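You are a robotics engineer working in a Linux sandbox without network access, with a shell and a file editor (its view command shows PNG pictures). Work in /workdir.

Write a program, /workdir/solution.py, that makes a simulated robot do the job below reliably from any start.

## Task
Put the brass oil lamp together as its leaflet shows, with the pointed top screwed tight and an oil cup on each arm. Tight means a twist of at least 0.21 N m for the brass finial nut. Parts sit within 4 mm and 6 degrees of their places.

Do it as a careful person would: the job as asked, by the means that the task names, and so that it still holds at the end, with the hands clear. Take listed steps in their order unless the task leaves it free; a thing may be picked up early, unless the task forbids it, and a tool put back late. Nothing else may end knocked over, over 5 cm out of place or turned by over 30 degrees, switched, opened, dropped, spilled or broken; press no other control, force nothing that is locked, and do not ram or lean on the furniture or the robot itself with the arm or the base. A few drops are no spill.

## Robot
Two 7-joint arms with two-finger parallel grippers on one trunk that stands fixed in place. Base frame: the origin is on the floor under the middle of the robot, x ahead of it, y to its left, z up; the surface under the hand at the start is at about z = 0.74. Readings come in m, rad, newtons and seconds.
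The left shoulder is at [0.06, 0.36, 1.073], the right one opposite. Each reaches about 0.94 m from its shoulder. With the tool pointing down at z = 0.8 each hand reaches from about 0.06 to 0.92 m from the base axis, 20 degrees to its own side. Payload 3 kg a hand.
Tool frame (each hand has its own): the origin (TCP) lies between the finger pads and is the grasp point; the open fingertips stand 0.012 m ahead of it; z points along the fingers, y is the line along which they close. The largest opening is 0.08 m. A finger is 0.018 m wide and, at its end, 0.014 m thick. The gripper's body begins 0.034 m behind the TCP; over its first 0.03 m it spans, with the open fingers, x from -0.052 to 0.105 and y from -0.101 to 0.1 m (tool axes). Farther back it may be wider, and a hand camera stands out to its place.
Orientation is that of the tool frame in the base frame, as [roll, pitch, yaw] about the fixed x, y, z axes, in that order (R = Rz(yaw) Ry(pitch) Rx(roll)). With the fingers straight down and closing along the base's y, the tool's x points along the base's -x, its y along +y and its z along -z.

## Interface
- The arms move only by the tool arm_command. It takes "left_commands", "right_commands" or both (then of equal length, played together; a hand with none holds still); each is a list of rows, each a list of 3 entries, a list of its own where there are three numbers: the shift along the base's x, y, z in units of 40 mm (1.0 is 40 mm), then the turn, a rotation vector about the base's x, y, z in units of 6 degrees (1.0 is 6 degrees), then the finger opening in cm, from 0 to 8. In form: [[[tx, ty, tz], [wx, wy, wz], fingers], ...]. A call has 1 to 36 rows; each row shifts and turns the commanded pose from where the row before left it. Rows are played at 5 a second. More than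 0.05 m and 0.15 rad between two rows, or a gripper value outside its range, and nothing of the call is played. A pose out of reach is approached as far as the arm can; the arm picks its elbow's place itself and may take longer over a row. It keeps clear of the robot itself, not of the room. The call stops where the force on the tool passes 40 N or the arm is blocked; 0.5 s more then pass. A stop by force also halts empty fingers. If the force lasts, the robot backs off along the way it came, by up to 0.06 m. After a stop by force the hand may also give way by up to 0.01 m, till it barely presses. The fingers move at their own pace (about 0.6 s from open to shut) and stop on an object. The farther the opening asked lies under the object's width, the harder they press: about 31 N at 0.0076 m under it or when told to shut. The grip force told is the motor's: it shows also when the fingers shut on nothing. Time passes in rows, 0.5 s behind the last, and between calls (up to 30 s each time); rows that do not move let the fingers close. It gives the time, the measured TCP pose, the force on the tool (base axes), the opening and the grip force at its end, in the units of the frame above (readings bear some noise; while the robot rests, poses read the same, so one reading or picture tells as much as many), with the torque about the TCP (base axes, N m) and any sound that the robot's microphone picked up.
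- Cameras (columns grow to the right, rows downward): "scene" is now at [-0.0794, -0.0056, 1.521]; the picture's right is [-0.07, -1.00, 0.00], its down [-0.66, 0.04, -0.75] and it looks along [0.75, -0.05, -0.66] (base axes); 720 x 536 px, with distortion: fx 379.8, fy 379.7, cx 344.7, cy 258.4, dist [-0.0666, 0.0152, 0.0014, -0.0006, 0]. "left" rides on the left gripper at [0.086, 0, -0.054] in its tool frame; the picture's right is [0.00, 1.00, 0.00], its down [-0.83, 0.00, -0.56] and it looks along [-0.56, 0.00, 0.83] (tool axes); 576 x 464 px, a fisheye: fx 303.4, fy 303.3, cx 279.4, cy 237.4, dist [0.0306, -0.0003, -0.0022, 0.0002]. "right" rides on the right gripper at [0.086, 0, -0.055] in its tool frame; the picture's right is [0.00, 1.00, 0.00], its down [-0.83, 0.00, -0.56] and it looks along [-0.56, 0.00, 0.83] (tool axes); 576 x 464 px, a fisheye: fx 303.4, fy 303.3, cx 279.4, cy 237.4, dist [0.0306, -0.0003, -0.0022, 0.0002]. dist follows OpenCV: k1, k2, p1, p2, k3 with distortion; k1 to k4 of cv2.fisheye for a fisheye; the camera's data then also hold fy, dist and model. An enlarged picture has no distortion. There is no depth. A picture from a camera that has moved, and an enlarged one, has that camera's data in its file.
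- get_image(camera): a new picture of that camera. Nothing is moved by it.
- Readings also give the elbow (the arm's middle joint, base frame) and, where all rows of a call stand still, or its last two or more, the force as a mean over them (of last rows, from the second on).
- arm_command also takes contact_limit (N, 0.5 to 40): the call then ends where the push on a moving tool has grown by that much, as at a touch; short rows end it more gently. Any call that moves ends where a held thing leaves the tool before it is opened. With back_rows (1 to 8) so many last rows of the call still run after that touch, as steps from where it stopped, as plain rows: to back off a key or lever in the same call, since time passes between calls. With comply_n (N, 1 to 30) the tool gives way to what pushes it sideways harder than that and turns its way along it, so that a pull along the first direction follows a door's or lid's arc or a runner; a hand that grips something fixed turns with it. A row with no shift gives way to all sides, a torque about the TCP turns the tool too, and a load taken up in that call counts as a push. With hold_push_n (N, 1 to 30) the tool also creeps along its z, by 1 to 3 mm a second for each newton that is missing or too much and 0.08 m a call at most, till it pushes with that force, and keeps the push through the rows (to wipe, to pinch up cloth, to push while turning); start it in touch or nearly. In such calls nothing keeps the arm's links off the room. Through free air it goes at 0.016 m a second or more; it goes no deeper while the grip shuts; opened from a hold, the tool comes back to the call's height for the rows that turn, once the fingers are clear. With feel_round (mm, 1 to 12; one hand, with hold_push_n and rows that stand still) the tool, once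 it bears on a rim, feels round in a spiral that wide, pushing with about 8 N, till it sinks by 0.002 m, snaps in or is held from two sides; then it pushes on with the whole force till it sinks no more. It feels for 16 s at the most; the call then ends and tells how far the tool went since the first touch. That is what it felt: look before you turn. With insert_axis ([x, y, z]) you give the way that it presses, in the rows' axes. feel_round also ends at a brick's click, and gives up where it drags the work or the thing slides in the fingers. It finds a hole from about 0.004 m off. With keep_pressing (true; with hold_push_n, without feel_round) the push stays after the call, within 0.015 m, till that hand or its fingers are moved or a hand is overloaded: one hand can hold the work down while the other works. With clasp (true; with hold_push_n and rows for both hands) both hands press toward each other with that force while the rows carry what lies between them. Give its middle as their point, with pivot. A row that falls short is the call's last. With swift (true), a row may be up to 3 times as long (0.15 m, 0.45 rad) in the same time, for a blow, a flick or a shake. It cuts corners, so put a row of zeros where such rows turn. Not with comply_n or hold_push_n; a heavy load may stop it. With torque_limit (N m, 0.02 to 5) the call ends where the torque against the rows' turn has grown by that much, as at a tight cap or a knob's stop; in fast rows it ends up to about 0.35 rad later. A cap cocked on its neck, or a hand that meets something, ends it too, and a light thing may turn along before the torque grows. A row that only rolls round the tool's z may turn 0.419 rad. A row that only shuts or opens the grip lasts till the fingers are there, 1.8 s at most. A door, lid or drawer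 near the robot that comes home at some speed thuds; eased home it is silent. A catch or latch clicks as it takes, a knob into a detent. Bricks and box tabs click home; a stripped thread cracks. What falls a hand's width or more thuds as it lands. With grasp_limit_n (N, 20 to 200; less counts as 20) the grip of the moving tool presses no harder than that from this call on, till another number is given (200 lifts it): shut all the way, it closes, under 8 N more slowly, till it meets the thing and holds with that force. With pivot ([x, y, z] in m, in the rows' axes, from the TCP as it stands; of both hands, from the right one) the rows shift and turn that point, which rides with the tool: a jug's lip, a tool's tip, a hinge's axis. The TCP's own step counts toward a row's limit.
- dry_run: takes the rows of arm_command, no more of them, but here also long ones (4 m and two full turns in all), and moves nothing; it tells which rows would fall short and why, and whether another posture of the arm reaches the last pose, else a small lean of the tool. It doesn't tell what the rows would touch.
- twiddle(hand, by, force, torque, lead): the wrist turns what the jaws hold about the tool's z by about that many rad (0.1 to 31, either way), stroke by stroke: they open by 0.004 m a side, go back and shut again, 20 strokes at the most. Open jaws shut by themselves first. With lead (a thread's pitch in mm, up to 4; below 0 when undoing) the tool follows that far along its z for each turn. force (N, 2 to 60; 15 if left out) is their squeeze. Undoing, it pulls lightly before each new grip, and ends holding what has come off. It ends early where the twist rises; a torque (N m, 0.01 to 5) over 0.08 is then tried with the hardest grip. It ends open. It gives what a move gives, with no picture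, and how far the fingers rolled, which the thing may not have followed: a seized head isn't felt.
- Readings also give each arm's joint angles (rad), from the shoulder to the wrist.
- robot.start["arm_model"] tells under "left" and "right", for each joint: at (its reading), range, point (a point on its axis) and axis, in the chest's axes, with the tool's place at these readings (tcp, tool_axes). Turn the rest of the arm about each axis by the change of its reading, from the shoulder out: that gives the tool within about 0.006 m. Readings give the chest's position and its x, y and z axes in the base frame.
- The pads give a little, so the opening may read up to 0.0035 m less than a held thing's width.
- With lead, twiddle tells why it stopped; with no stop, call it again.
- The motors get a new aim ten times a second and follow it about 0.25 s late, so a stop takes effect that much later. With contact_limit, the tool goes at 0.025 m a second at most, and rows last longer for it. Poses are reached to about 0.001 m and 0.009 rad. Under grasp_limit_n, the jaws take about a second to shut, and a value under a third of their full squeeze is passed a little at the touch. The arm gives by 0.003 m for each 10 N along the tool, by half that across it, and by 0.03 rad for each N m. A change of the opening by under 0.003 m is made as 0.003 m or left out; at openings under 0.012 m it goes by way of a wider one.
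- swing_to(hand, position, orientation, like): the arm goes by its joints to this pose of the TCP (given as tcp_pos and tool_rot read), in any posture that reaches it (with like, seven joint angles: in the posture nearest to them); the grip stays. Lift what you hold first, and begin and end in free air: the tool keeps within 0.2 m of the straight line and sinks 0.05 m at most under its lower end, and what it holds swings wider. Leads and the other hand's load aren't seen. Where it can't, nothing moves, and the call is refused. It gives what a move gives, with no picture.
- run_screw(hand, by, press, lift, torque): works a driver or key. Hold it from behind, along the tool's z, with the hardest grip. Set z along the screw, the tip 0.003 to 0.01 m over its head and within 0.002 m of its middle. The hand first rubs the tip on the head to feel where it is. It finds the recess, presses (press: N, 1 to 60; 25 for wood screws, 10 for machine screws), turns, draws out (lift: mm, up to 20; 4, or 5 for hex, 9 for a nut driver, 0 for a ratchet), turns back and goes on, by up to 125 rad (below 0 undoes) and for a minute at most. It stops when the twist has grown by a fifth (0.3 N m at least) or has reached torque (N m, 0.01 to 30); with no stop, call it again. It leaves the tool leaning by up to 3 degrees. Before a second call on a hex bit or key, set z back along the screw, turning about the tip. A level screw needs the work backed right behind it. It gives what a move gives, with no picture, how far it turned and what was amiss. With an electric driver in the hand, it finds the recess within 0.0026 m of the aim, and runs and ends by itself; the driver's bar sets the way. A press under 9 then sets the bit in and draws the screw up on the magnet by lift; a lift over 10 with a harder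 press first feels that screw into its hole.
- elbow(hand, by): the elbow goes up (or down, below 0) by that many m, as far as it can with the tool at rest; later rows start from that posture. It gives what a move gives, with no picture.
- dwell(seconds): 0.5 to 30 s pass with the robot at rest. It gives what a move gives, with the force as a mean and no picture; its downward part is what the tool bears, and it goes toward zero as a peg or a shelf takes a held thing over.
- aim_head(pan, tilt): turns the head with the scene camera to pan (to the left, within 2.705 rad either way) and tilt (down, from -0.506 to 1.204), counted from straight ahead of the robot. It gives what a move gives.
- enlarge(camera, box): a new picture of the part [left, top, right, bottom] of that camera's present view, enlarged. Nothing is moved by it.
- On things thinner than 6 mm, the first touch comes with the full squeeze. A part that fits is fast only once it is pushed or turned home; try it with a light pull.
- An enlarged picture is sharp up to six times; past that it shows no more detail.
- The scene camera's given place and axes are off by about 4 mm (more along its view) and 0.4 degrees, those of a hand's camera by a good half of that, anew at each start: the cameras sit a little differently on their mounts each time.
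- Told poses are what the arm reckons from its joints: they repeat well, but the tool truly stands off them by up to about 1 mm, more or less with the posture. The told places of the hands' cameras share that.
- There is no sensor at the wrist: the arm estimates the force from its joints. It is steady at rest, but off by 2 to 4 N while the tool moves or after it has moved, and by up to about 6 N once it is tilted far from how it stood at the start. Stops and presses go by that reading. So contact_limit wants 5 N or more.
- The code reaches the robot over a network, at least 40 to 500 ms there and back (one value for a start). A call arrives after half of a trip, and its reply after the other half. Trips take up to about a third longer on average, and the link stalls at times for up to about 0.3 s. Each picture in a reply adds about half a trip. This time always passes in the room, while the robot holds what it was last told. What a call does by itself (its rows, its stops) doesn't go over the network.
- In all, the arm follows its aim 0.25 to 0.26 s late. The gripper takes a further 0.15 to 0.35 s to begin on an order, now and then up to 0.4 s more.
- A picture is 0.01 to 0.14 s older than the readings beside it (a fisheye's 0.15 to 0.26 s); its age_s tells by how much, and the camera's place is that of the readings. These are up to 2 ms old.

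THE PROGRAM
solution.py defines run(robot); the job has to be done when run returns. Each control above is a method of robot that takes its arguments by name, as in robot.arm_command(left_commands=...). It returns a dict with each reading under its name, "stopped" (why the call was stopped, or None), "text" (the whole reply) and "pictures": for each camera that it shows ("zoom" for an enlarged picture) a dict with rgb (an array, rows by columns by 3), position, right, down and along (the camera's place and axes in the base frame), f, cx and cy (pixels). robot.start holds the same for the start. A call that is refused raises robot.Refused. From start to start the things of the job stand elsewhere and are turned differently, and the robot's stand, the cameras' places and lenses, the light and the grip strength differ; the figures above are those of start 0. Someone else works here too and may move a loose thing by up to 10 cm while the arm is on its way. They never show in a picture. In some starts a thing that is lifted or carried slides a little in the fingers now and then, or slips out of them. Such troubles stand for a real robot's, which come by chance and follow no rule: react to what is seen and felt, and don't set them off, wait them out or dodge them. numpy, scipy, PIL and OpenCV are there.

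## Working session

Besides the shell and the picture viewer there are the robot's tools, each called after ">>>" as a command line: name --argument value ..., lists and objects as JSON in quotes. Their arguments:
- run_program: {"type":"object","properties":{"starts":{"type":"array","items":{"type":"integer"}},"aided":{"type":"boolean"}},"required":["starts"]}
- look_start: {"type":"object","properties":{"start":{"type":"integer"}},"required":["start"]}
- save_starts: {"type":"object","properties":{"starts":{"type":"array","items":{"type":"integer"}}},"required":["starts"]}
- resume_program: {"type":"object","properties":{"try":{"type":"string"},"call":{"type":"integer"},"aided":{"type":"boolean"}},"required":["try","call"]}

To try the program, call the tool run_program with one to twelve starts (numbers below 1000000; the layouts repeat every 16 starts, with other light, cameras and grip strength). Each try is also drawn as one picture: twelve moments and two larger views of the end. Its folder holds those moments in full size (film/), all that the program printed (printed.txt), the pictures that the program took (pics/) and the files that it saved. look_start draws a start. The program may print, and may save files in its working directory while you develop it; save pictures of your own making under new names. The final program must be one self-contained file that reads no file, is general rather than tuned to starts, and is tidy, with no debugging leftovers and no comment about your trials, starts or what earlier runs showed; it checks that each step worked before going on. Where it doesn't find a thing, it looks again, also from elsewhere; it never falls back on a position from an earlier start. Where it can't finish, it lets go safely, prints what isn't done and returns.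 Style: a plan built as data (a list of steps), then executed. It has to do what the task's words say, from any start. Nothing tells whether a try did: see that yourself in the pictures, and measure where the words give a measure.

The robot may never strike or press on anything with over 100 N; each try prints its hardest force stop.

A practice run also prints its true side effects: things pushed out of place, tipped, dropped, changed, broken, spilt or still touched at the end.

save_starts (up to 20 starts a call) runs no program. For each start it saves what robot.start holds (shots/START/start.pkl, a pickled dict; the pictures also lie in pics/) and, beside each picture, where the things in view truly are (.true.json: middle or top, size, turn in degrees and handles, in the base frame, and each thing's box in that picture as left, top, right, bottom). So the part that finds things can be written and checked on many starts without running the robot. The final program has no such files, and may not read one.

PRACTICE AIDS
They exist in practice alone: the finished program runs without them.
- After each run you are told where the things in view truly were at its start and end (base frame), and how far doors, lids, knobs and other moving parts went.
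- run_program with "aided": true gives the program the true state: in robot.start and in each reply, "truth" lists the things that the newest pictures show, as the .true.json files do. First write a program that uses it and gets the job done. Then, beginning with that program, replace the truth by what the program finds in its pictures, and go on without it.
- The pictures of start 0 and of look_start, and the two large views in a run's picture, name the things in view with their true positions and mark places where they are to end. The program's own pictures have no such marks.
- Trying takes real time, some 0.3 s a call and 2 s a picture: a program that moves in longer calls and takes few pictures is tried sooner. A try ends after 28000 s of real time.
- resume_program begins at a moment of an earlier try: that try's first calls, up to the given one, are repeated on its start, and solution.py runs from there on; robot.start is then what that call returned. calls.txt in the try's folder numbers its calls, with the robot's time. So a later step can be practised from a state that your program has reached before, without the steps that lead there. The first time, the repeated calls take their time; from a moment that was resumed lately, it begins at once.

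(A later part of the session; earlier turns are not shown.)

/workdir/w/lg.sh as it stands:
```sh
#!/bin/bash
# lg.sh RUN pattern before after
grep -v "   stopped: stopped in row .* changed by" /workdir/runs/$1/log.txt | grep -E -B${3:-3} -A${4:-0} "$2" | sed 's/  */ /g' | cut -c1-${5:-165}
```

```bash
cd /workdir; cat w/src/80_skills.py
```

```text
# ------------------------------------------------------------------ the work

TIGHT_TORQUE = 0.21     # N m
TORQUE_MARGIN = 0.035
# Where a part is tried on the rod or in a socket, one try after another: forward and to the left.
NUDGES = np.array([[0, 0, 0], [0, 0, 0], [2, 0, 0], [-2, 0, 0], [0, 2, 0], [0, -2, 0]]) * MM


class Workshop:
    """The robot at its table, and all that it can do there."""

    def __init__(self, robot):
        self.link = Link(robot)
        self.head, self.room = Head(self.link), Room()
        self.hands = [Hand(self.link, side) for side in ("left", "right")]
        self.inspected = False

    # -- looking

    def park(self, *hands):
        for hand in hands:
            if length(hand.stance - hand.berth) > 0.03:
                hand.travel(hand.berth, self.room)
            hand.untwist()

    def go(self, hand, stance):
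        self.park(*(other for other in self.hands if other is not hand))
        if hand.twist > 90 * DEG and not hand.held:
            self.park(hand)
        hand.travel(stance, self.room)

    def survey(self):
        """With the arms out of the way, look over the lamp and the whole table."""
        room = self.room
        self.park(*self.hands)
        overview = self.head.overview()
        first, lamp_seen = room.lamp is None, False
        if not first:
            around = room.lamp.place + grid([-0.16, 0.16], [-0.18, 0.18], [0, 0.2])
            view = self.head.close_up(overview, around)
            lamp_seen = room.lamp.sight(view)
            if lamp_seen:
                room.lamp.review(view)
        for sides in ([-0.13, 0.52], [-0.62, 0.03]):
            half = grid([0.55, 1.1], sides, [TABLE_Z, TABLE_Z + 0.06])
            view = self.head.close_up(overview, np.vstack([half, [0.3, 0, TABLE_Z]]))
            lamp_seen = first or lamp_seen or room.lamp.sight(view, reach=0.22)
            room.update(view)
        room.spots, room.fixed = furniture(overview, room.loose + room.built)
        if first:
            misfit = room.misfit([hand.first_view for hand in self.hands])
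            self.head.offset += misfit
            room.shift(misfit)
        if not lamp_seen:
            raise Setback("the lamp is not to be seen standing on the table")

    def search(self, found, name):
        """Look with the head, then with the hands from several places, until something is found."""
        if not found():
            self.survey()
        for x, y in ((0.66, 0.28), (0.76, 0.12), (0.62, -0.06), (0.42, 0.1)):
            for hand in self.hands:
                if not found():
                    place = np.array([x, -y * hand.inward, 1.08])
                    self.go(hand, stances_at(place, hand.bearing(place), -4 * DEG))
                    view = hand.look()
                    self.room.update(view, lambda points: length(points - view.eye) < 0.55)
        if not found():
            raise Setback(f"the {name} is nowhere to be seen")
        return found()

    def find_foot(self):
        self.search(lambda: self.room.lamp, FOOT.name)

    def look_at_lamp(self, hand):
        """Take a picture of the lamp; returns it, or None if the lamp turns out to have moved."""
        lamp, view = self.room.lamp, hand.look()
        before = carry(lamp.pose, X * ARM_LENGTH), lamp.place
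        if not lamp.sight(view):
            self.survey()
            return None
        shift = length(np.subtract(before, (carry(lamp.pose, X * ARM_LENGTH), lamp.place))).max()
        return view if shift < 0.012 else None

    def inspect(self):
        self.survey()
        self.inspected = len(self.room.lamp.cups) == len(SOCKETS)

    # -- taking parts

    def pick(self, grasp, ways=grasps):
        """Close the fingers on a part; returns False if a closer look calls for another plan."""
        hand, room, expected = grasp.hand, self.room, grasp.thing
        hand.opening = grasp.opening
        self.go(hand, backed_off(grasp.stance))
        view = hand.look()
        found = room.update(view, lambda points: length(points - expected.middle) < 0.14)
        same = [thing for thing in found if thing.kind is expected.kind
                and length(thing.middle - expected.middle) < 0.025]
        if not same and expected in room.loose:
            room.loose.remove(expected)
        alike = [new for thing in same for new in ways(hand, room, thing)
                 if length(wrap(new.stance[3:] - grasp.stance[3:])) < 17 * DEG]
        if not alike:
            return False
        grasp = min(alike, key=lambda new: new.cost + length(wrap(new.stance - grasp.stance)[3:]) / (4 * DEG))
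        hand.move(backed_off(grasp.stance, 0.05))
        hand.feel(grasp.stance)
        if hand.short_of(grasp.stance) > 5 * MM:
            raise Setback(f"the fingers met something on their way to the {expected.kind.name}")
        hand.shut()
        if not 3 * MM < hand.gap < grasp.opening - 0.012:
            raise Setback(f"the fingers did not get hold of the {expected.kind.name}")
        room.loose.remove(grasp.thing)
        held = in_hand(grasp.thing, hand.tool)
        hand.held = Thing(expected.kind, shifted(held, -held[1, 3] * Y))
        return True

    def lift(self, hand):
        """Raise the held part, away from the table's edge, and look at it."""
        raised = moved(hand.stance, Z * 0.018)
        ends = moved(raised, Z * 0.03 + 0.025 * spun(X, YAWS[::2, 0]))
        strain, space = hand.assess(ends, self.room.obstacles(), hand.gap, hand.load)
        costs = strain + 20 * ramp(space, 0.03, -0.02) ** 2 + 5 * self.room.brink(ends)
        hand.move(raised, cheapest(ends, costs, f"lift the {hand.held.kind.name}"), pace=0.008, slop=0.02)
        hand.see_load(hand.look())

    @staticmethod
    def let_go(hand, spare=SPARE_OPENING):
        hand.open(hand.gap + spare)
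        distances = np.array([0.065, 0.05, 0.035, 0.02])
        retreats = backed_off(hand.stance, distances[:, None])
        reachable = np.isfinite(hand.posture(retreats)[0]) | (distances == distances[-1])
        hand.move(retreats[reachable][0], slop=0.03)

    def leave_on_table(self, hand):
        """Release the held part where it is, and see how it has come to lie."""
        left = Thing(hand.held.kind, hand.tool @ hand.held.pose, 0.0)
        self.let_go(hand, 2 * SPARE_OPENING)
        self.room.update(hand.look(), lambda points: length(points - left.middle) < 0.14)

    def set_down(self, hand):
        own_job = hand.held.kind is not CUP and hand.distance(self.room.lamp.place) < 0.86
        stance = cheapest(*table_places(hand, self.room, hand if own_job else self.lamp_hand),
                          f"put the {hand.held.kind.name} down")
        self.go(hand, moved(stance, Z * 0.04))
        hand.feel(stance, force=6)
        self.leave_on_table(hand)

    def draw_nearer(self, hand):
        """Slide the pinched part over the table toward the shoulder."""
        ways = spun(X, hand.bearing(hand.stance) + np.arange(110, 251, 14) * DEG)
        tracks = moved(hand.stance, Z * 2 * MM + ways * np.linspace(0.02, 0.09, 6)[:, None, None])
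        costs = hand.cost(tracks, self.room.obstacles(), hand.gap + SPARE_OPENING, hand.load)
        costs = np.where(np.isfinite(np.cumsum(costs, 0)), costs, np.inf) + 60 * hand.distance(tracks)
        hand.feel(cheapest(tracks, costs, f"draw the {hand.held.kind.name} nearer"), force=12)
        self.leave_on_table(hand)

    def rate_grasps(self, thing, places):
        """All grasps of a part with their costs: to take it to its place, and to regrasp it."""
        direct, indirect = [], []
        for hand in self.hands:
            options = grasps(hand, self.room, thing)
            if options:
                placing = places(hand, self.room, thing.kind, PLACING_TILTS)[1]
                placing = np.minimum(placing.reshape(-1, len(PLACING_TILTS)).min(0), 1e3)
            for grasp in options:
                tilt = grasp.upright_tilt
                direct.append((grasp.cost + np.interp(tilt, PLACING_TILTS, placing, 1e3, 1e3), grasp))
                lean = abs(tilt - np.clip(tilt, -45 * DEG, 33 * DEG))
                indirect.append((grasp.cost + lean / (4 * DEG), grasp))
        return [option for option in direct if option[0] < 60], indirect

    def fetch(self, kind, places):
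        """Take a part in a grasp that suits one of its places, regrasping it if need be."""
        room = self.room

        def lying_about():
            things = [thing for thing in room.loose if thing.kind is kind]
            if kind is CUP:
                return sorted(things, key=lambda cup: -self.lamp_hand.distance(cup.middle))
            return sorted(things, key=lambda thing: -thing.support)[:1]

        for _ in range(8):
            things, direct, indirect = self.search(lying_about, kind.name), [], []
            for thing in things:
                if not direct:
                    direct, more = self.rate_grasps(thing, places)
                    indirect = indirect or more
            if not direct and (things[0].upright or not indirect) and self.place_lamp(things[0]):
                continue
            if indirect:
                grasp = min(direct or indirect, key=lambda option: option[0])[1]
                if self.pick(grasp):
                    self.lift(grasp.hand)
                    if direct:
                        return grasp.hand
                    self.set_down(grasp.hand)
            else:
                pinches = [grasp for hand in self.hands for thing in things
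                           for grasp in fingertip_grasps(hand, room, thing)]
                if not pinches:
                    raise Setback(f"the {kind.name} is out of reach")
                grasp = min(pinches, key=lambda pinch: pinch.cost)
                if self.pick(grasp, fingertip_grasps):
                    self.draw_nearer(grasp.hand)
        raise Setback(f"no grasp of the {kind.name} suits its place")

    # -- the lamp's place

    @property
    def lamp_hand(self):
        return min(self.hands, key=lambda hand: hand.distance(self.room.lamp.place))

    def stretch(self, places):
        """How far the nearer hand has to reach to places; the one beside the cups is preferred."""
        cups = [thing.middle for thing in self.room.loose if thing.kind is CUP] or [self.room.lamp.place]
        beside, other = sorted(self.hands, key=lambda hand: hand.distance(np.mean(cups, 0)))
        return np.minimum(beside.distance(places), other.distance(places) + 0.022)

    def awkwardness(self, places, wanted):
        """By how much a lamp at these places is too far off, or in the way, for the work left."""
        stretch = self.stretch(places)
        total = (0.7 * np.maximum(stretch - 0.7, 0) + 2 * np.maximum(stretch - 0.73, 0)
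                 + sum(np.maximum(hand.distance(places) - 0.81, 0) for hand in self.hands)
                 + 0.03 * self.room.brink(places))
        for thing in self.room.loose:
            weight = 3 if thing is wanted else 0.15 if needs_swivel(thing.kind) else 0.6
            total += weight * np.min([hindrance(hand, thing, places) for hand in self.hands], 0)
        return total

    def better_stands(self, wanted):
        """Some handier places to which the lamp can go in a straight line, the best one first."""
        room, here = self.room, self.room.lamp.place
        spots = room.spots[length(room.spots - here) < 0.2]
        tracks = here + (spots - here) * np.linspace(0, 1, 12)[:, None, None]
        space = room.elbow_room(tracks, lamp=False) - FOOT.radius
        gain = (self.awkwardness(here, wanted) - self.awkwardness(spots, wanted)
                - 0.13 * length(spots - here) - 0.01 * ramp(space[-1], 0.04, 0.01))
        worthwhile = (gain > 0.008) & (space.min(0) > min(0.012, space[0, 0] - MM))
        return spots[worthwhile][np.argsort(-gain[worthwhile])][:24:4]

    def place_lamp(self, wanted=None):
        """Stand the lamp where it is handier, above all for a wanted part; returns whether it moved."""
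        room, lamp = self.room, self.room.lamp
        for stand in self.better_stands(wanted) if BRACKET not in lamp.stack else []:
            grips = {hand: lamp_grips(hand, room, stand - lamp.place) for hand in self.hands}
            hand = min(self.hands, key=lambda hand: grips[hand][1].min())
            if np.isfinite(grips[hand][1]).any():
                lamp.settled = self.draw_lamp(hand, cheapest(*grips[hand], "move the lamp"), stand)
                lamp.settled &= wanted is None
                return True
        lamp.settled |= wanted is None
        return False

    def draw_lamp(self, hand, stance, stand):
        """Take the lamp by its waist and slide it over the table; returns False if it was not there."""
        lamp, hand.opening = self.room.lamp, WAIST_OPENING
        self.go(hand, backed_off(stance))
        if self.look_at_lamp(hand) is None:
            return False
        stance = stances_at(lamp.place + Z * WAIST, *stance[3:])
        hand.feel(stance)
        if hand.short_of(stance) > 5 * MM:
            raise Setback("the fingers met something on their way to the lamp")
        hand.shut()
        if abs(hand.gap - 2 * (VASE if VASE in lamp.stack else ROD).radius) > 6 * MM:
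            raise Setback("the fingers did not get hold of the lamp")
        hand.feel(moved(stance, stand - lamp.place), force=20)
        lamp.pose = shifted(lamp.pose, (hand.stance - stance)[:3] * [1, 1, 0])
        self.let_go(hand, WAIST_OPENING - hand.gap)
        self.look_at_lamp(hand)
        return True

    # -- building

    def rod_bearing(self, hand, view):
        """The level direction across the line of sight and the rod's coordinate along it, if seen."""
        lamp = self.room.lamp
        hand.see_load(view)
        across = unit(np.cross(Z, lamp.tip - view.eye))
        offset = rod_offset(view, lamp.tip, across, hand.load.placed(hand.tool) + combined(lamp.things[1:]))
        if offset is not None or lamp.sight(view, reach=0.01):
            return across, across @ lamp.tip + (offset or 0)
        return None

    def line_up_on_rod(self, hand, nudge):
        """Bring the held part's bore over the rod's tip; returns False if the lamp has moved."""
        room, lamp, kind = self.room, self.room.lamp, hand.held.kind
        stances, costs = rod_places(hand, room, kind, upright_tilt(hand.held.pose)[None])
        if kind.symmetry:
            # The bracket is turned so that even its farthest socket is well within reach.
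            turns = (tool_at(stances) @ hand.held.pose)[..., :3, :3]
            sockets = carry(frame(lamp.place, turns), SOCKETS[:, :3, 3])
            costs = costs + 300 * self.stretch(sockets).max(-1)
        above = cheapest(stances, costs, f"put the {kind.name} on the rod")

        # The rod is sighted from aside and from in front, which gives its distance too.
        asides = moved(above, np.array([[-0.04, 0.07, 0.012], [-0.04, -0.07, 0.012]]) @ about(Z, above[3]).T)
        self.go(hand, cheapest(asides, hand.cost(asides, room.obstacles(), hand.gap, hand.load), "see the rod"))
        hand.rest(1)
        aside = self.look_at_lamp(hand)
        if aside is None:
            return False
        first = self.rod_bearing(hand, aside)
        hand.move(self.over(hand, lamp.tip, above[3]))
        hand.rest(1)
        second = self.rod_bearing(hand, hand.look())
        if not (first and second):
            return False
        across, coordinates = map(np.array, zip(first, second))
        shift = np.linalg.solve(across.T @ across + 0.04 * np.eye(3),
                                across.T @ (coordinates - across @ lamp.tip))
        lamp.pose = shifted(lamp.pose, shift)
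        hand.move(self.over(hand, lamp.tip + about(Z, above[3]) @ nudge, above[3]))
        return True

    @staticmethod
    def over(hand, target, yaw):
        """The stance that holds the part upright, its lower end just above a target."""
        return bringing(hand.held.pose[:3, 3], target + Z * HOVER, yaw, upright_tilt(hand.held.pose))

    @staticmethod
    def ease_down(hand, z, slop):
        """Lower a part along the rod, jiggling it where it catches; returns whether it got down."""
        goal, shares = at_height(hand.stance, z), np.linspace(0, 1, 9)
        for radius in np.array([0, 1.5, 2.2, 3]) * MM:
            if hand.stance[2] < z + slop:
                break
            if radius:
                circle = radius * spun(X, 2 * np.pi * shares) - np.outer(1 + shares, Z * MM)
                hand.feel(*moved(at_height(goal, hand.stance[2]), circle), force=15)
            hand.feel(goal, force=8)
        return hand.stance[2] < z + slop

    def slide_down(self, hand):
        """Swivel the hand to the side of the threaded part, and bring that down to its seat."""
        kind, (yaw, tilt) = hand.held.kind, hand.stance[3:]
        pose, pivot = hand.tool @ hand.held.pose, carry(hand.held.pose, Z * hand.held.kind.bearing_z)
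        tilts = np.r_[np.linspace(tilt, SIDE_TILT + DEG, 5)[1:], SIDE_TILT]
        hand.held = None        # from here on the rod guides the part, even if it slips
        hand.feel(*bringing(pivot, carry(hand.tool, pivot), yaw, tilts), force=15, pace=0.008)
        if hand.gap > kind.width / 2:
            stances, costs = descents(hand, self.room, kind, yaw)
            lowest = cheapest(stances, np.minimum(costs, 1e3 - stances[..., 2]), "lower the part")[2]
            seated = hand.stance[2] - pose[2, 3] + self.room.lamp.part(kind).pose[2, 3]
            self.ease_down(hand, max(seated + MM, lowest), 8 * MM)

    def thread(self, kind):
        """Put a part onto the rod and see that it sits in its place."""
        lamp, hand = self.room.lamp, self.fetch(kind, rod_places)
        seat = lamp.part(kind).pose[2, 3]
        for nudge in NUDGES:
            if not self.line_up_on_rod(hand, nudge):
                continue
            above = hand.stance
            on_tip = above[2] - HOVER
            lowest = max(lamp.tip[2] - (24 * MM if needs_swivel(kind) else DEEPEST),
                         on_tip - (lamp.tip[2] - seat) - 2 * MM)
            hand.feel(at_height(above, lowest), force=7, pace=CREEPING)
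            entered = on_tip - hand.stance[2] > (2.7 * MM if kind is FINIAL else 7 * MM)
            if entered and self.ease_down(hand, lowest, 4.5 * MM):
                break
            hand.move(above, slop=0.02)
        else:
            raise Setback(f"the {kind.name} does not go onto the rod")
        spin = (hand.tool @ hand.held.pose)[:2, 0]
        if needs_swivel(kind):
            self.slide_down(hand)
        if kind.symmetry:
            lamp.pose = frame(lamp.place, about(Z, np.arctan2(spin[1], spin[0])))
        self.let_go(hand, kind.width + SPARE_OPENING - hand.gap)
        if lamp.evidence(hand.look(), lamp.part(kind)) < 0.4:
            raise Setback(f"the {kind.name} is not seen in its place")
        lamp.stack.append(kind)

    def twist_held(self, hand):
        """Turn the finial a little further; returns the torque that it then holds against."""
        hand.shut()
        hand.move(hand.stance - [0, 0, 0, 11 * DEG, 0], slop=0.01)
        hand.rest()
        gripped = hand.reading("ft_torque")[2]
        hand.open(FINIAL.width + 0.012)
        hand.rest()
        return gripped - hand.reading("ft_torque")[2]

    def screw_tight(self):
        """Run the finial down its thread, then tighten it until it bears the torque asked for."""
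        lamp, hand = self.room.lamp, self.lamp_hand
        hand.opening = FINIAL.width + SPARE_OPENING
        yaw = hand.bearing(lamp.place) + hand.mid_yaw / 2
        self.go(hand, backed_off(stances_at(lamp.tip + Z * 0.02, yaw, 12 * DEG), 0.05))
        view = self.look_at_lamp(hand)
        if view is None:
            raise Setback("the lamp has moved")
        finial, support = max((fit(view, FINIAL, shifted(lamp.pose @ SEATS[FINIAL], Z * rise),
                                   (1.5, 1.5, 2, 0, 0, 0), combined(lamp.things[:-1]))
                               for rise in (0, THREAD_LENGTH)), key=lambda match: match[1])
        if support < 0.3:
            raise Setback("the finial is not seen on the rod")
        stance = stances_at(carry(finial, Z * (FINIAL.grip_z + MM)), yaw, 0)
        hand.move(backed_off(stance, 0.025))
        hand.feel(stance)
        for _ in range(4):
            if self.link("twiddle", hand=hand.name, by=16, lead=THREAD_PITCH_MM,
                         torque=TIGHT_TORQUE + 2 * TORQUE_MARGIN)["stopped"]:
                break
        hand.open(FINIAL.width + 0.012)
        hand.move(stances_at(hand.stance, yaw + 55 * DEG, 0), pace=BRISK)
        # The fingers ride over the nut's corners, so only some twists meet its full resistance.
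        firm_twists = itertools.accumulate(int(self.twist_held(hand) > TIGHT_TORQUE + TORQUE_MARGIN)
                                           for _ in range(12))
        tight = 2 in firm_twists
        hand.move(backed_off(hand.stance, 0.03), backed_off(hand.stance + [0, 0, 0, 0, 12 * DEG]))
        lamp.finial_rise = 0
        view = self.look_at_lamp(hand)
        if not tight or (view and lamp.evidence(view, lamp.part(FINIAL)) < 0.3):
            raise Setback("the finial is not tight yet")
        lamp.tight = True

    def fit_cup(self):
        """Put one cup into a free socket and see that it sits there."""
        room, lamp, hand = self.room, self.room.lamp, self.fetch(CUP, socket_places)
        for nudge in NUDGES:
            above = cheapest(*socket_places(hand, room, CUP, upright_tilt(hand.held.pose)[None]),
                             "put the cup in a socket")
            socket = min(range(len(SOCKETS)), key=lambda index: length(lamp.cup(index).middle - above[:3]))
            self.go(hand, backed_off(above, 0.02))
            hand.rest(1)
            view = self.look_at_lamp(hand)
            if view is None:
                continue
            hand.see_load(view)
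            seat = lamp.cup(socket).pose[:3, 3]
            above = self.over(hand, seat + Z * 11 * MM + about(Z, above[3]) @ nudge, above[3])
            hand.move(above)
            hand.feel(moved(above, Z * -(HOVER + 15 * MM)), force=6, pace=CREEPING)
            if 7.5 * MM < above[2] - hand.stance[2] - HOVER < 14.3 * MM:
                break
            hand.move(above, slop=0.02)
        else:
            raise Setback("the cup does not go into its socket")
        self.let_go(hand, 0.012)
        if lamp.evidence(hand.look(), lamp.cup(socket)) < 0.4:
            raise Setback("the cup is not seen in its socket")
        lamp.cups.add(socket)

    # -- after a setback

    def stand_back(self):
        """Put down whatever is held, open the hands and take them out of the way."""
        for hand in self.hands:
            if hand.held:
                self.set_down(hand)
            elif length(hand.stance - hand.berth) > 0.03:
                hand.open(max(hand.gap + 0.01, 0.05))
                if hand.assess(hand.stance[None], self.room.obstacles(), hand.gap)[1] < 0.025:
                    hand.move(backed_off(hand.stance, 0.05), slop=0.05)
        self.park(*self.hands)
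```

```bash
cd /workdir; cat w/src/70_choices.py; cat w/src/90_plan.py
```

```text
# ------------------------------------------------------------------ choosing grasps and places

YAWS = np.arange(0, 360, 15)[:, None] * DEG
GRASP_TILTS = np.r_[-48:33:8, 36] * DEG
PLACING_TILTS = np.arange(-24, 57, 8) * DEG
SIDE_TILT = 54 * DEG        # from this tilt on, the rod passes the hand by
DEEPEST = 32 * MM           # otherwise the pads go this far below the rod's tip at most
SPARE_OPENING = 20 * MM
HOVER = 13 * MM             # how far above the rod or a socket a part is lined up
WAIST = 114 * MM            # drawn at this height, the lamp slides and does not tip
WAIST_OPENING = 65 * MM


def in_hand(thing, tool):
    """A part's pose in the tool frame; of two like ends, the one toward the hand counts as its top."""
    pose = inverse(tool) @ thing.pose
    upended = pose @ frame(Z * thing.kind.height, about(X, np.pi))
    return upended if thing.kind.reversible and pose[2, 2] > 0 else pose


@dataclass
class Grasp:
    hand: Hand
    thing: Thing
    stance: np.ndarray
    opening: float
    cost: float

    @property
    def upright_tilt(self):
        return upright_tilt(in_hand(self.thing, tool_at(self.stance)))


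def cheapest(stances, costs, purpose):
    if not np.isfinite(costs).any():
        raise Setback(f"the hand finds no stance to {purpose}")
    return stances.reshape(-1, 5)[np.argmin(costs)]


def rated(hand, room, thing, stances, opening, extra=0):
    """Those of some stances at which the open hand can come down round a part, as grasps."""
    obstacles = room.obstacles(thing, keep=lambda points: thing.shape.distance(points) > 4 * MM)
    costs = hand.cost([stances, backed_off(stances)], obstacles, opening).max(0) + extra
    fingers, surface = hand_shape(opening), thing.shape.surface
    return [Grasp(hand, thing, stance, opening, cost)
            for stance, cost in zip(stances.reshape(-1, 5), costs.ravel())
            if np.isfinite(cost) and fingers.distance(carry(inverse(tool_at(stance)), surface)).min() > -MM]


def grasps(hand, room, thing):
    """The ways in which a hand can take a part across its axis."""
    kind, axis = thing.kind, thing.pose[:3, 2]
    height, width = (kind.grip_z, kind.width) if thing.upright else (kind.lying_grip_z, 2 * kind.radius)
    yaws, tilts = YAWS, GRASP_TILTS
    if kind.symmetry:
        yaws = np.arctan2(thing.pose[1, 0], thing.pose[0, 0]) + np.arange(0, 360, 36)[:, None] * DEG
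    elif abs(axis[2]) < 0.95:
        yaws = np.arctan2(axis[1], axis[0]) + np.array([[0], [np.pi]])
        tilts = np.arange(-48, 41, 3) * DEG
    point = np.maximum(carry(thing.pose, Z * height), [-np.inf, -np.inf, TABLE_Z + 15 * MM])
    if kind is COLLAR and thing.upright:
        # On its taper only the pads' lowest corners bear, so these go abreast of the axis.
        lead = (kind.grip_z - kind.bearing_z) * np.sin(45 * DEG - tilts) * (tilts > 20 * DEG)
        point = point + lead[:, None] * spun(X, yaws)
    return rated(hand, room, thing, stances_at(point, yaws, tilts), width + SPARE_OPENING)


def fingertip_grasps(hand, room, thing):
    """Ways to pinch a part just well enough to draw it to where it can be taken properly."""
    bearing, short = hand.bearing(thing.middle), np.arange(0, 19, 2)[:, None, None] * MM
    point = np.r_[thing.middle[:2], TABLE_Z + max(15 * MM, thing.kind.grip_z * thing.upright)]
    stances = stances_at(point - short[..., None] * spun(X, bearing), bearing + YAWS[::2],
                         np.array([-46, -24, 0, 16, 30, 34, 38]) * DEG)
    return rated(hand, room, thing, stances, min(2 * thing.kind.radius + 0.035, 0.075), short / (2 * MM))


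def hindrance(hand, thing, places):
    """By how much a lamp at these places would stand in the way of a hand that takes a part."""
    distance, back = hand.distance(thing.middle), -spun(X, hand.bearing(thing.middle))[:2]
    offsets = (places - thing.middle)[..., :2]
    under_arm = np.clip(offsets @ back, 0, 0.25 * ramp(distance, 0.72, 0.85))[..., None] * back
    needed = 0.1 + thing.kind.radius * 0.7 + 0.05 * ramp(distance, 0.76, 0.86)
    return np.maximum(needed - length(offsets - under_arm), 0) + 2 * max(distance - 0.87, 0)


def needs_swivel(kind):
    return kind in SEATS and SEATS[kind][2, 3] + kind.grip_z < ROD.height - DEEPEST - 0.02


def descents(hand, room, kind, yaws):
    """Side stances that bring a part down the rod to its seat or short of it, and their costs."""
    short = np.array([0, 4, 9, 16, 25, 40, 60])[:, None, None] * MM
    stances = stances_at(carry(room.lamp.part(kind).pose, Z * kind.grip_z) + short[..., None] * Z,
                         yaws, SIDE_TILT)
    obstacles = room.obstacles(keep=lambda points: length((points - room.lamp.place)[:, :2]) > 0.035)
    costs = hand.cost([stances, backed_off(stances)], obstacles, kind.width + SPARE_OPENING).max(0)
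    return stances, costs + np.sqrt(short / MM)


def rod_places(hand, room, kind, tilts):
    """The stances from which a part can be put onto the rod, by yaw and tilt, and their costs."""
    lamp, opening = room.lamp, kind.width + SPARE_OPENING
    above = stances_at(lamp.tip + Z * (HOVER + kind.grip_z), YAWS, tilts)
    obstacles = room.obstacles(keep=lambda points: length((points - lamp.place)[:, :2]) > 0.035)
    costs = hand.cost([above, at_height(above, lamp.tip[2] - 0.02)], obstacles, opening).max(0)
    if needs_swivel(kind):
        costs += descents(hand, room, kind, YAWS)[1].min(0) + np.abs(tilts - 36 * DEG) / (7 * DEG)
        return above, np.where(tilts > -DEG, costs, np.inf)
    easy_tilt = 8 * DEG if kind is FINIAL else 16 * DEG
    return above, np.where(tilts < 44 * DEG, costs + np.abs(tilts - easy_tilt) / (20 * DEG), np.inf)


def socket_places(hand, room, kind, tilts):
    """The stances from which a cup can be put into a free socket, and their costs."""
    stances, costs = [], []
    for socket in set(range(len(SOCKETS))) - room.lamp.cups:
        seat = room.lamp.cup(socket).pose[:3, 3]
        seated = stances_at(seat + Z * kind.grip_z, YAWS, tilts)
        obstacles = room.obstacles(keep=lambda points: (length(points - seat) > 0.05)
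                                   | (points[:, 2] > seat[2] + 0.015))
        stances.append(moved(seated, Z * (HOVER + 11 * MM)))
        at_work, withdrawn, coming = hand.cost([seated, backed_off(seated), backed_off(stances[-1], 0.02)],
                                               obstacles, kind.width + 0.012)
        # Sockets far from both shoulders come first: cups beside them would leave no room to lean.
        can_wait = 8 * ramp(hand.distance(seat * [[1, 1, 1], [1, -1, 1]]).min(), 0.79, 0.77)
        costs.append(np.maximum(at_work, coming) + np.minimum(withdrawn, 12) / 3 + can_wait)
    return np.array(stances), np.array(costs)


def lamp_grips(hand, room, shift):
    """Side stances in which a hand can draw the lamp over the table, and their costs."""
    stances = stances_at(room.lamp.place + Z * WAIST, YAWS, np.array([60, 66, 72, -72]) * DEG)
    ends = moved(stances, shift)
    taking = hand.cost([stances, backed_off(stances)], room.obstacles(), WAIST_OPENING)
    drawing = hand.cost([moved(stances, shift / 2), ends, backed_off(ends)],
                        room.obstacles(lamp=False), WAIST_OPENING)
    return stances, taking.max(0) + drawing.max(0)


def table_places(hand, room, taker):
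    """Stances that put the held part down for a taker, as upright as can be, and their costs."""
    held = hand.held
    space = room.elbow_room(room.spots) - held.kind.radius
    unease = (8 * ramp(space, 0.09, 0.01) ** 2 + 30 * np.maximum(hand.distance(room.spots) - 0.68, 0)
              + 80 * np.maximum(taker.distance(room.spots) - 0.74, 0)
              + 8 * length(room.spots[:, :2] - [0.64, 0]) + 2 * room.near_lamp(room.spots)
              + 3 * room.brink(room.spots))
    chosen = np.argsort(unease)[:72:12]

    tilts = np.arange(-51, 43, 3) * DEG
    tilts[np.abs(tilts - upright_tilt(held.pose)) < 1.5 * DEG] = upright_tilt(held.pose)
    tools = tool_at(stances_at(np.zeros(3), YAWS[::2], tilts))
    axes = (tools @ held.pose)[..., :3, 2]
    lean = np.arccos(np.clip(axes[..., 2], -1, 1))
    # A part that cannot be stood up at once is laid down with its top toward the robot.
    attitude = np.where(lean < 30 * DEG, lean / (4 * DEG),
                        np.where(np.abs(lean - 103 * DEG) < 4 * DEG, 24 + 4 * axes[..., 0], np.inf))
    height = np.maximum(-carry(tools, held.shape.surface)[..., 2].min(-1), 15 * MM)
    usable = np.isfinite(attitude)
    stances = stances_at(room.spots[chosen, None, None] + height[..., None] * Z, YAWS[::2], tilts)
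    stances = stances[:, usable]
    costs = hand.cost([stances, backed_off(stances), moved(stances, Z * 0.04)], room.obstacles(),
                      hand.gap + 2 * SPARE_OPENING, hand.load).max(0)
    return stances, costs + attitude[usable] + unease[chosen, None]


# ------------------------------------------------------------------ the plan

@dataclass(frozen=True)
class Step:
    goal: str
    action: Callable[[Workshop], None]
    done: Callable[[Workshop], bool]


def on_lamp(test):
    return lambda shop: shop.room.lamp is not None and test(shop.room.lamp)


def threading(kind):
    return Step(f"put the {kind.name} on the rod", lambda shop: shop.thread(kind),
                on_lamp(lambda lamp: kind in lamp.stack))


def fitting_cup(number):
    return Step(f"put oil cup {number} on its arm", Workshop.fit_cup,
                on_lamp(lambda lamp: len(lamp.cups) >= number))


PLAN = [
    Step("find the lamp's foot", Workshop.find_foot, on_lamp(lambda lamp: True)),
    threading(COLLAR),
    threading(DISH),
    threading(VASE),
    threading(BEAD),
    Step("draw the lamp within easy reach", Workshop.place_lamp,
         on_lamp(lambda lamp: lamp.settled or BRACKET in lamp.stack)),
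    threading(BRACKET),
    threading(REEL),
    threading(FINIAL),
    Step("screw the finial tight", Workshop.screw_tight, on_lamp(lambda lamp: lamp.tight)),
    *(fitting_cup(number) for number in range(1, len(SOCKETS) + 1)),
    Step("stand back and check the lamp", Workshop.inspect, lambda shop: shop.inspected),
]
TRIES_PER_STEP = 6


def run(robot):
    shop, tries, unsure = Workshop(robot), Counter(), False
    while pending := [step for step in PLAN if not step.done(shop)]:
        step = pending[0]
        if tries[step] >= TRIES_PER_STEP:
            break
        try:
            if unsure:
                shop.stand_back()
                shop.survey()
                unsure = False
            else:
                print(f"Next: {step.goal}.")
                tries[step] += 1
                step.action(shop)
        except Setback as setback:
            print(f"Setback: {setback}.")
            tries[step] += unsure
            unsure = True
    if pending:
        with suppress(Setback):
            shop.stand_back()
        print("Not done: " + "; ".join(step.goal for step in pending) + ".")
    else:
        print("The lamp is assembled.")
```

```bash
cd /workdir; w/lg.sh 024_start10 'Setback' 28 3 200 | head -90
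```

```text
 141.8 c62 p15 sight True [ 0.76 -0.093 0.74 ] yaw 0.0 sup 0.91 ERR [-0.4 0.6 -0. ] tt 0
 141.8 c62 p15 load vase stem sup 0.88 padin [ 0.5 -0.7 45.3] uptilt 32.9 ERR [-0.1 -0.2 0.2] tt 2
 141.8 c62 p15 bearing -0.1
 144.6 c63 p15 move l (0.7591 -0.0950 1.0369 y-60 t33.0) off [ 0.1 -0.2 0.6] F [-0.6 0. -1.8] gap 0.0274
 145.4 c65 p16 load vase stem sup 0.83 padin [ 0.6 -0.5 45.3] uptilt 32.9 ERR [ 0.2 -0.1 0.3] tt 2
 145.4 c65 p16 bearing 0.0
 146.5 c66 p16 move l (0.7593 -0.0951 1.0362 y-60 t32.8) off [ 0.2 -0.3 -0.1] F [-0.6 0.1 -2.2] gap 0.0274
 146.5 c66 p16 lined up True [ 0.76 -0.093 0.74 ] ERR [-0.3 0.5 -0. ] tt 0
 153.8 c67 p16 move l (0.7598 -0.0949 0.9537 y-60 t32.8) off [ 0.5 0.2 -0.3] F [-0.3 -0.3 -1.6] gap 0.0274
 153.8 c67 p16 SLIDE_DOWN 
 158.0 c68 p16 move l (0.7602 -0.0955 0.9544 y-60 t54.0) off [-0.1 0.2 0.3] F [ 1.1 0.1 -2.9] gap 0.0274
 162.2 c69 p16 move l (0.7606 -0.0955 0.8811 y-60 t54.0) off [ 0.4 -0. 0.1] F [-1.8 -0.3 -2.6] gap 0.0274
 165.9 c71 p16 move l (0.7339 -0.0499 0.9197 y-60 t54.0) off [-0.4 -0. 0.2] F [-2.2 -0.9 -1.9] gap 0.0475
 165.9 c72 p17 evidence vase stem 0.80 ERR [-0.3 0.5 -0. ] tt 0
 165.9 c72 p17 ## Next: put the ball bead on the rod.
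 165.9 c72 p17 PICK ball bead left (0.8854 0.2104 0.7550 y345 t32.0) cost 0.0
 169.6 c73 p17 move l (0.8521 0.2188 0.8101 y-15 t31.9) off [-0. -0.5 -0.1] F [-0.9 0.3 1.9] gap 0.0536 q [ 0.4 1. -0.3 1.4 0.8 0.3 -0.7]
 170.6 c74 p17 ELBOW left 0.020155392147525923 [ 0.4 1. -0.2 1.4 0.7 0.2 -0.6]
 170.6 c75 p18 found ball bead [0.886 0.21 ] 0.58
 173.0 c76 p18 move l (0.8610 0.2169 0.7972 y-15 t31.8) off [ 0.3 -0.3 -0.3] F [0.4 1.9 1.1] gap 0.0536
 176.2 c77 p18 move l (0.8858 0.2115 0.7557 y-15 t32.2) off [-0.5 1.1 0.7] F [-0.2 0.8 1.4] gap 0.0536
 177.7 c78 p18 shut 0.0331 36.2 [0. 0.5 1.3]
 180.1 c79 p18 move l (0.8861 0.1858 0.8037 y-15 t32.3) off [0.4 0.1 0. ] F [-0.2 2.3 -0.5] gap 0.0331
 180.1 c80 p19 load ball bead sup 0.92 padin [-0.7 0.1 16. ] uptilt 32.2 ERR [-0.1 -0.3 -0.4] tt 1
 181.5 c81 p19 ELBOW left 0.017456252329047565 [ 0.4 1.1 -0.2 1.2 0.5 0.3 -0.4]
 183.1 c82 p19 stopped: stopped in row 5 (left hand): the held thing left the tool; the commanded pose is now the measured one
 183.1 c82 p19 TXT heard: thud
 183.1 c82 p19 SETBACK in follow the ball bead slipped out of the fingers
 183.1 c82 p19 ## Setback: the ball bead slipped out of the fingers.
 183.1 c82 p19 STAND_BACK 
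 189.4 c84 p19 move l (0.3599 0.5605 1.0799 y30 t-0.1) off [-0.1 0.5 -0.1] F [ 2.2 -0.6 -0.4] gap 0.0497 q [ 0.2 -0.8 -0.7 2.6 -0.5 1.2 0.4]
 190.8 c85 p19 ELBOW left 0.04534191576529078 [-0.2 -0.6 -0.3 2.6 -0.2 1.1 0.1]
--
 300.5 c133 p43 sight True [ 0.677 -0.03 0.74 ] yaw 0.0 sup 0.68 ERR [-0.6 -0.9 -0. ] tt 0
 300.5 c133 p43 evidence ball bead 0.06 ERR [-244.6 -270.9 142. ] tt 59
 300.5 c134 p44 found oil cup [ 0.548 -0.125] 0.68; ball bead(z0.6 az-72) [0.92 0.241] 0.68; reel stem [0.742 0.178] 0.80; finial(z-0.3 az-81) [0.629 0.167] 0.61; bracket [ 0.86 -0.279] 0.74
 300.5 c135 p45 found oil cup [ 0.584 -0.526] 0.69; oil cup [ 0.73 -0.52] 0.71; oil cup [ 0.543 -0.368] 0.71; oil cup [ 0.548 -0.125] 0.68; oil cup [ 0.69 -0.387] 0.70; bracket [ 0.86 -0.278] 0.81
 300.5 c135 p45 better_stands []
 300.5 c135 p45 PICK ball bead left (0.9195 0.2406 0.7550 y-8 t30.0) cost 1.8
 313.2 c136 p45 move l (0.8873 0.2451 0.8109 y-8 t30.2) off [-0. 0. -0.4] F [0.7 2.5 1.2] gap 0.0691 q [-0. 1.1 0.2 1.2 -0.4 0.3 0.2]
 313.2 c137 p46 found 
 313.2 c137 p46 SURVEY 
 318.9 c138 p46 move l (0.3590 0.5601 1.0810 y30 t0.2) off [-1. 0.1 1. ] F [ 2.4 0.2 -0.8] gap 0.0691 q [-0.6 -0.6 -0. 2.6 -0. 1.1 -0.1]
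 320.0 c141 p48 sight True [ 0.677 -0.03 0.74 ] yaw 0.0 sup 0.68 ERR [-0.6 -0.9 -0. ] tt 0
 320.0 c141 p48 evidence ball bead 0.06 ERR [-244.6 -270.9 142. ] tt 59
 320.0 c142 p49 found oil cup [ 0.548 -0.125] 0.68; ball bead(z0.0 az123) [0.919 0.241] 0.69; reel stem [0.742 0.178] 0.80; finial(z-0.3 az-81) [0.629 0.167] 0.62; bracket [ 0.86 -0.279] 0.73
 320.0 c143 p50 found oil cup [ 0.584 -0.526] 0.68; oil cup [ 0.73 -0.52] 0.70; oil cup [ 0.548 -0.125] 0.68; oil cup [ 0.69 -0.387] 0.69; oil cup [ 0.543 -0.368] 0.72; bracket [ 0.86 -0.278] 0.81
 320.0 c143 p50 better_stands []
 320.0 c143 p50 PICK ball bead left (0.9192 0.2407 0.7550 y-8 t30.0) cost 1.8
 332.8 c144 p50 move l (0.8873 0.2456 0.8121 y-8 t29.5) off [0.3 0.4 0.8] F [0.4 1.4 1.9] gap 0.0691 q [-0. 1.1 0.2 1.2 -0.4 0.3 0.2]
 332.8 c145 p51 found 
 332.8 c145 p51 SURVEY 
 338.6 c146 p51 move l (0.3594 0.5597 1.0790 y30 t0.4) off [-0.6 -0.3 -1. ] F [ 1.8 -0.7 -0.8] gap 0.0691 q [-0.6 -0.6 -0. 2.6 -0. 1.1 -0.1]
 339.7 c149 p53 sight True [ 0.677 -0.03 0.74 ] yaw 0.0 sup 0.68 ERR [-0.6 -0.9 -0. ] tt 0
 339.7 c149 p53 evidence ball bead 0.06 ERR [-244.6 -270.9 142. ] tt 59
 339.7 c150 p54 found oil cup [ 0.548 -0.125] 0.68; ball bead(z0.6 az-72) [0.919 0.241] 0.68; reel stem [0.742 0.178] 0.81; finial(z-0.3 az-81) [0.629 0.167] 0.61; bracket [ 0.86 -0.279] 0.73
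 339.7 c151 p55 found oil cup [ 0.584 -0.527] 0.68; oil cup [ 0.73 -0.52] 0.70; oil cup [ 0.548 -0.125] 0.69; oil cup [ 0.691 -0.387] 0.70; oil cup [ 0.543 -0.368] 0.72; bracket [ 0.86 -0.278] 0.81
 339.7 c151 p55 better_stands []
 339.7 c151 p55 PICK ball bead left (0.9195 0.2406 0.7550 y-8 t30.0) cost 1.8
 351.9 c152 p55 move l (0.8875 0.2459 0.8118 y-8 t29.8) off [0.2 0.8 0.5] F [-0.2 1.1 2.3] gap 0.0691 q [-0. 1.1 0.2 1.2 -0.4 0.3 0.2]
 351.9 c153 p56 found 
 351.9 c153 p56 ## Setback: no grasp of the ball bead suits its place.
 351.9 c153 p56 STAND_BACK 
 358.8 c155 p56 move l (0.3599 0.5594 1.0791 y30 t-0.0) off [-0.1 -0.6 -0.9] F [ 1.8 -1.6 -0.2] gap 0.0788 q [-0.6 -0.6 0. 2.6 0. 1.1 -0.1]
 358.8 c155 p56 SURVEY 
--
 470.7 c202 p85 move l (0.8875 0.2452 0.8112 y-8 t30.1) off [ 0.3 0. -0.1] F [0.1 0.9 1.8] gap 0.0691 q [ 0. 1.1 0.2 1.2 -0.3 0.3 0.2]
 470.7 c203 p86 found 
 470.7 c203 p86 SURVEY 
 476.5 c204 p86 move l (0.3592 0.5598 1.0802 y30 t0.1) off [-0.8 -0.2 0.2] F [ 1.2 -1.5 -0.7] gap 0.0691 q [-0.5 -0.6 -0.1 2.6 -0. 1.1 -0. ]
 477.6 c207 p88 sight True [ 0.677 -0.03 0.74 ] yaw 0.0 sup 0.68 ERR [-0.6 -0.9 -0. ] tt 0
 477.6 c207 p88 evidence ball bead 0.06 ERR [-244.6 -270.9 142. ] tt 59
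 477.6 c208 p89 found oil cup [ 0.548 -0.125] 0.68; ball bead(z0.6 az-72) [0.92 0.241] 0.69; reel stem [0.742 0.178] 0.80; finial(z-0.3 az-89) [0.63 0.166] 0.52; bracket [ 0.86 -0.279] 0.70
 477.6 c209 p90 found oil cup [ 0.584 -0.526] 0.68; oil cup [ 0.73 -0.52] 0.71; oil cup [ 0.543 -0.368] 0.71; oil cup [ 0.691 -0.387] 0.70; oil cup [ 0.548 -0.125] 0.68; bracket [ 0.86 -0.278] 0.81
 477.6 c209 p90 better_stands []
 477.6 c209 p90 PICK ball bead left (0.9195 0.2406 0.7550 y-8 t30.0) cost 1.8
 490.1 c210 p90 move l (0.8879 0.2450 0.8119 y-8 t29.8) off [ 0.5 -0.1 0.6] F [-0.2 1.4 0.8] gap 0.0691 q [ 0. 1.1 0.2 1.2 -0.3 0.3 0.2]
 490.1 c211 p91 found ball bead(z0.6 az-78) [0.919 0.24 ] 0.47
 492.8 c212 p91 move l (0.8943 0.2432 0.7980 y-8 t29.8) off [-0.3 -0.4 -0.3] F [0.7 0.8 1.2] gap 0.0691
 495.9 c213 p91 move l (0.9196 0.2401 0.7552 y-8 t30.2) off [ 0.2 -0.1 0.2] F [-0.3 0.6 1.6] gap 0.0691
 497.7 c214 p91 shut 0.032 35.8 [-0.4 0.2 1.6]
 497.7 c214 p91 DRAW_NEARER 
 502.7 c215 p91 move l (0.8315 0.2529 0.7569 y-8 t30.3) off [ 1. 0.4 -0.3] F [1.2 0.4 0.7] gap 0.032
 506.4 c217 p91 move l (0.7993 0.2576 0.8135 y-8 t30.3) off [0.3 0. 0.5] F [ 0.1 1.2 -0.7] gap 0.072
 506.4 c218 p92 found reel stem [0.743 0.177] 0.80
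 506.4 c218 p92 SURVEY 
 511.9 c219 p92 move l (0.3595 0.5604 1.0800 y30 t0.1) off [-0.5 0.4 0. ] F [ 1.7 -1.3 -1.1] gap 0.072 q [-0.5 -0.6 -0.1 2.6 -0. 1.1 -0. ]
 512.9 c222 p94 sight True [ 0.677 -0.03 0.74 ] yaw 0.0 sup 0.68 ERR [-0.6 -0.9 -0. ] tt 0
 512.9 c222 p94 evidence ball bead 0.06 ERR [-157.6 -282.9 142. ] tt 59
 512.9 c223 p95 found oil cup [ 0.548 -0.125] 0.69; ball bead(z0.6 az-71) [0.832 0.252] 0.68; reel stem [0.742 0.178] 0.81; finial(z-0.3 az-81) [0.629 0.167] 0.61; bracket [ 0.86 -0.279] 0.74
```

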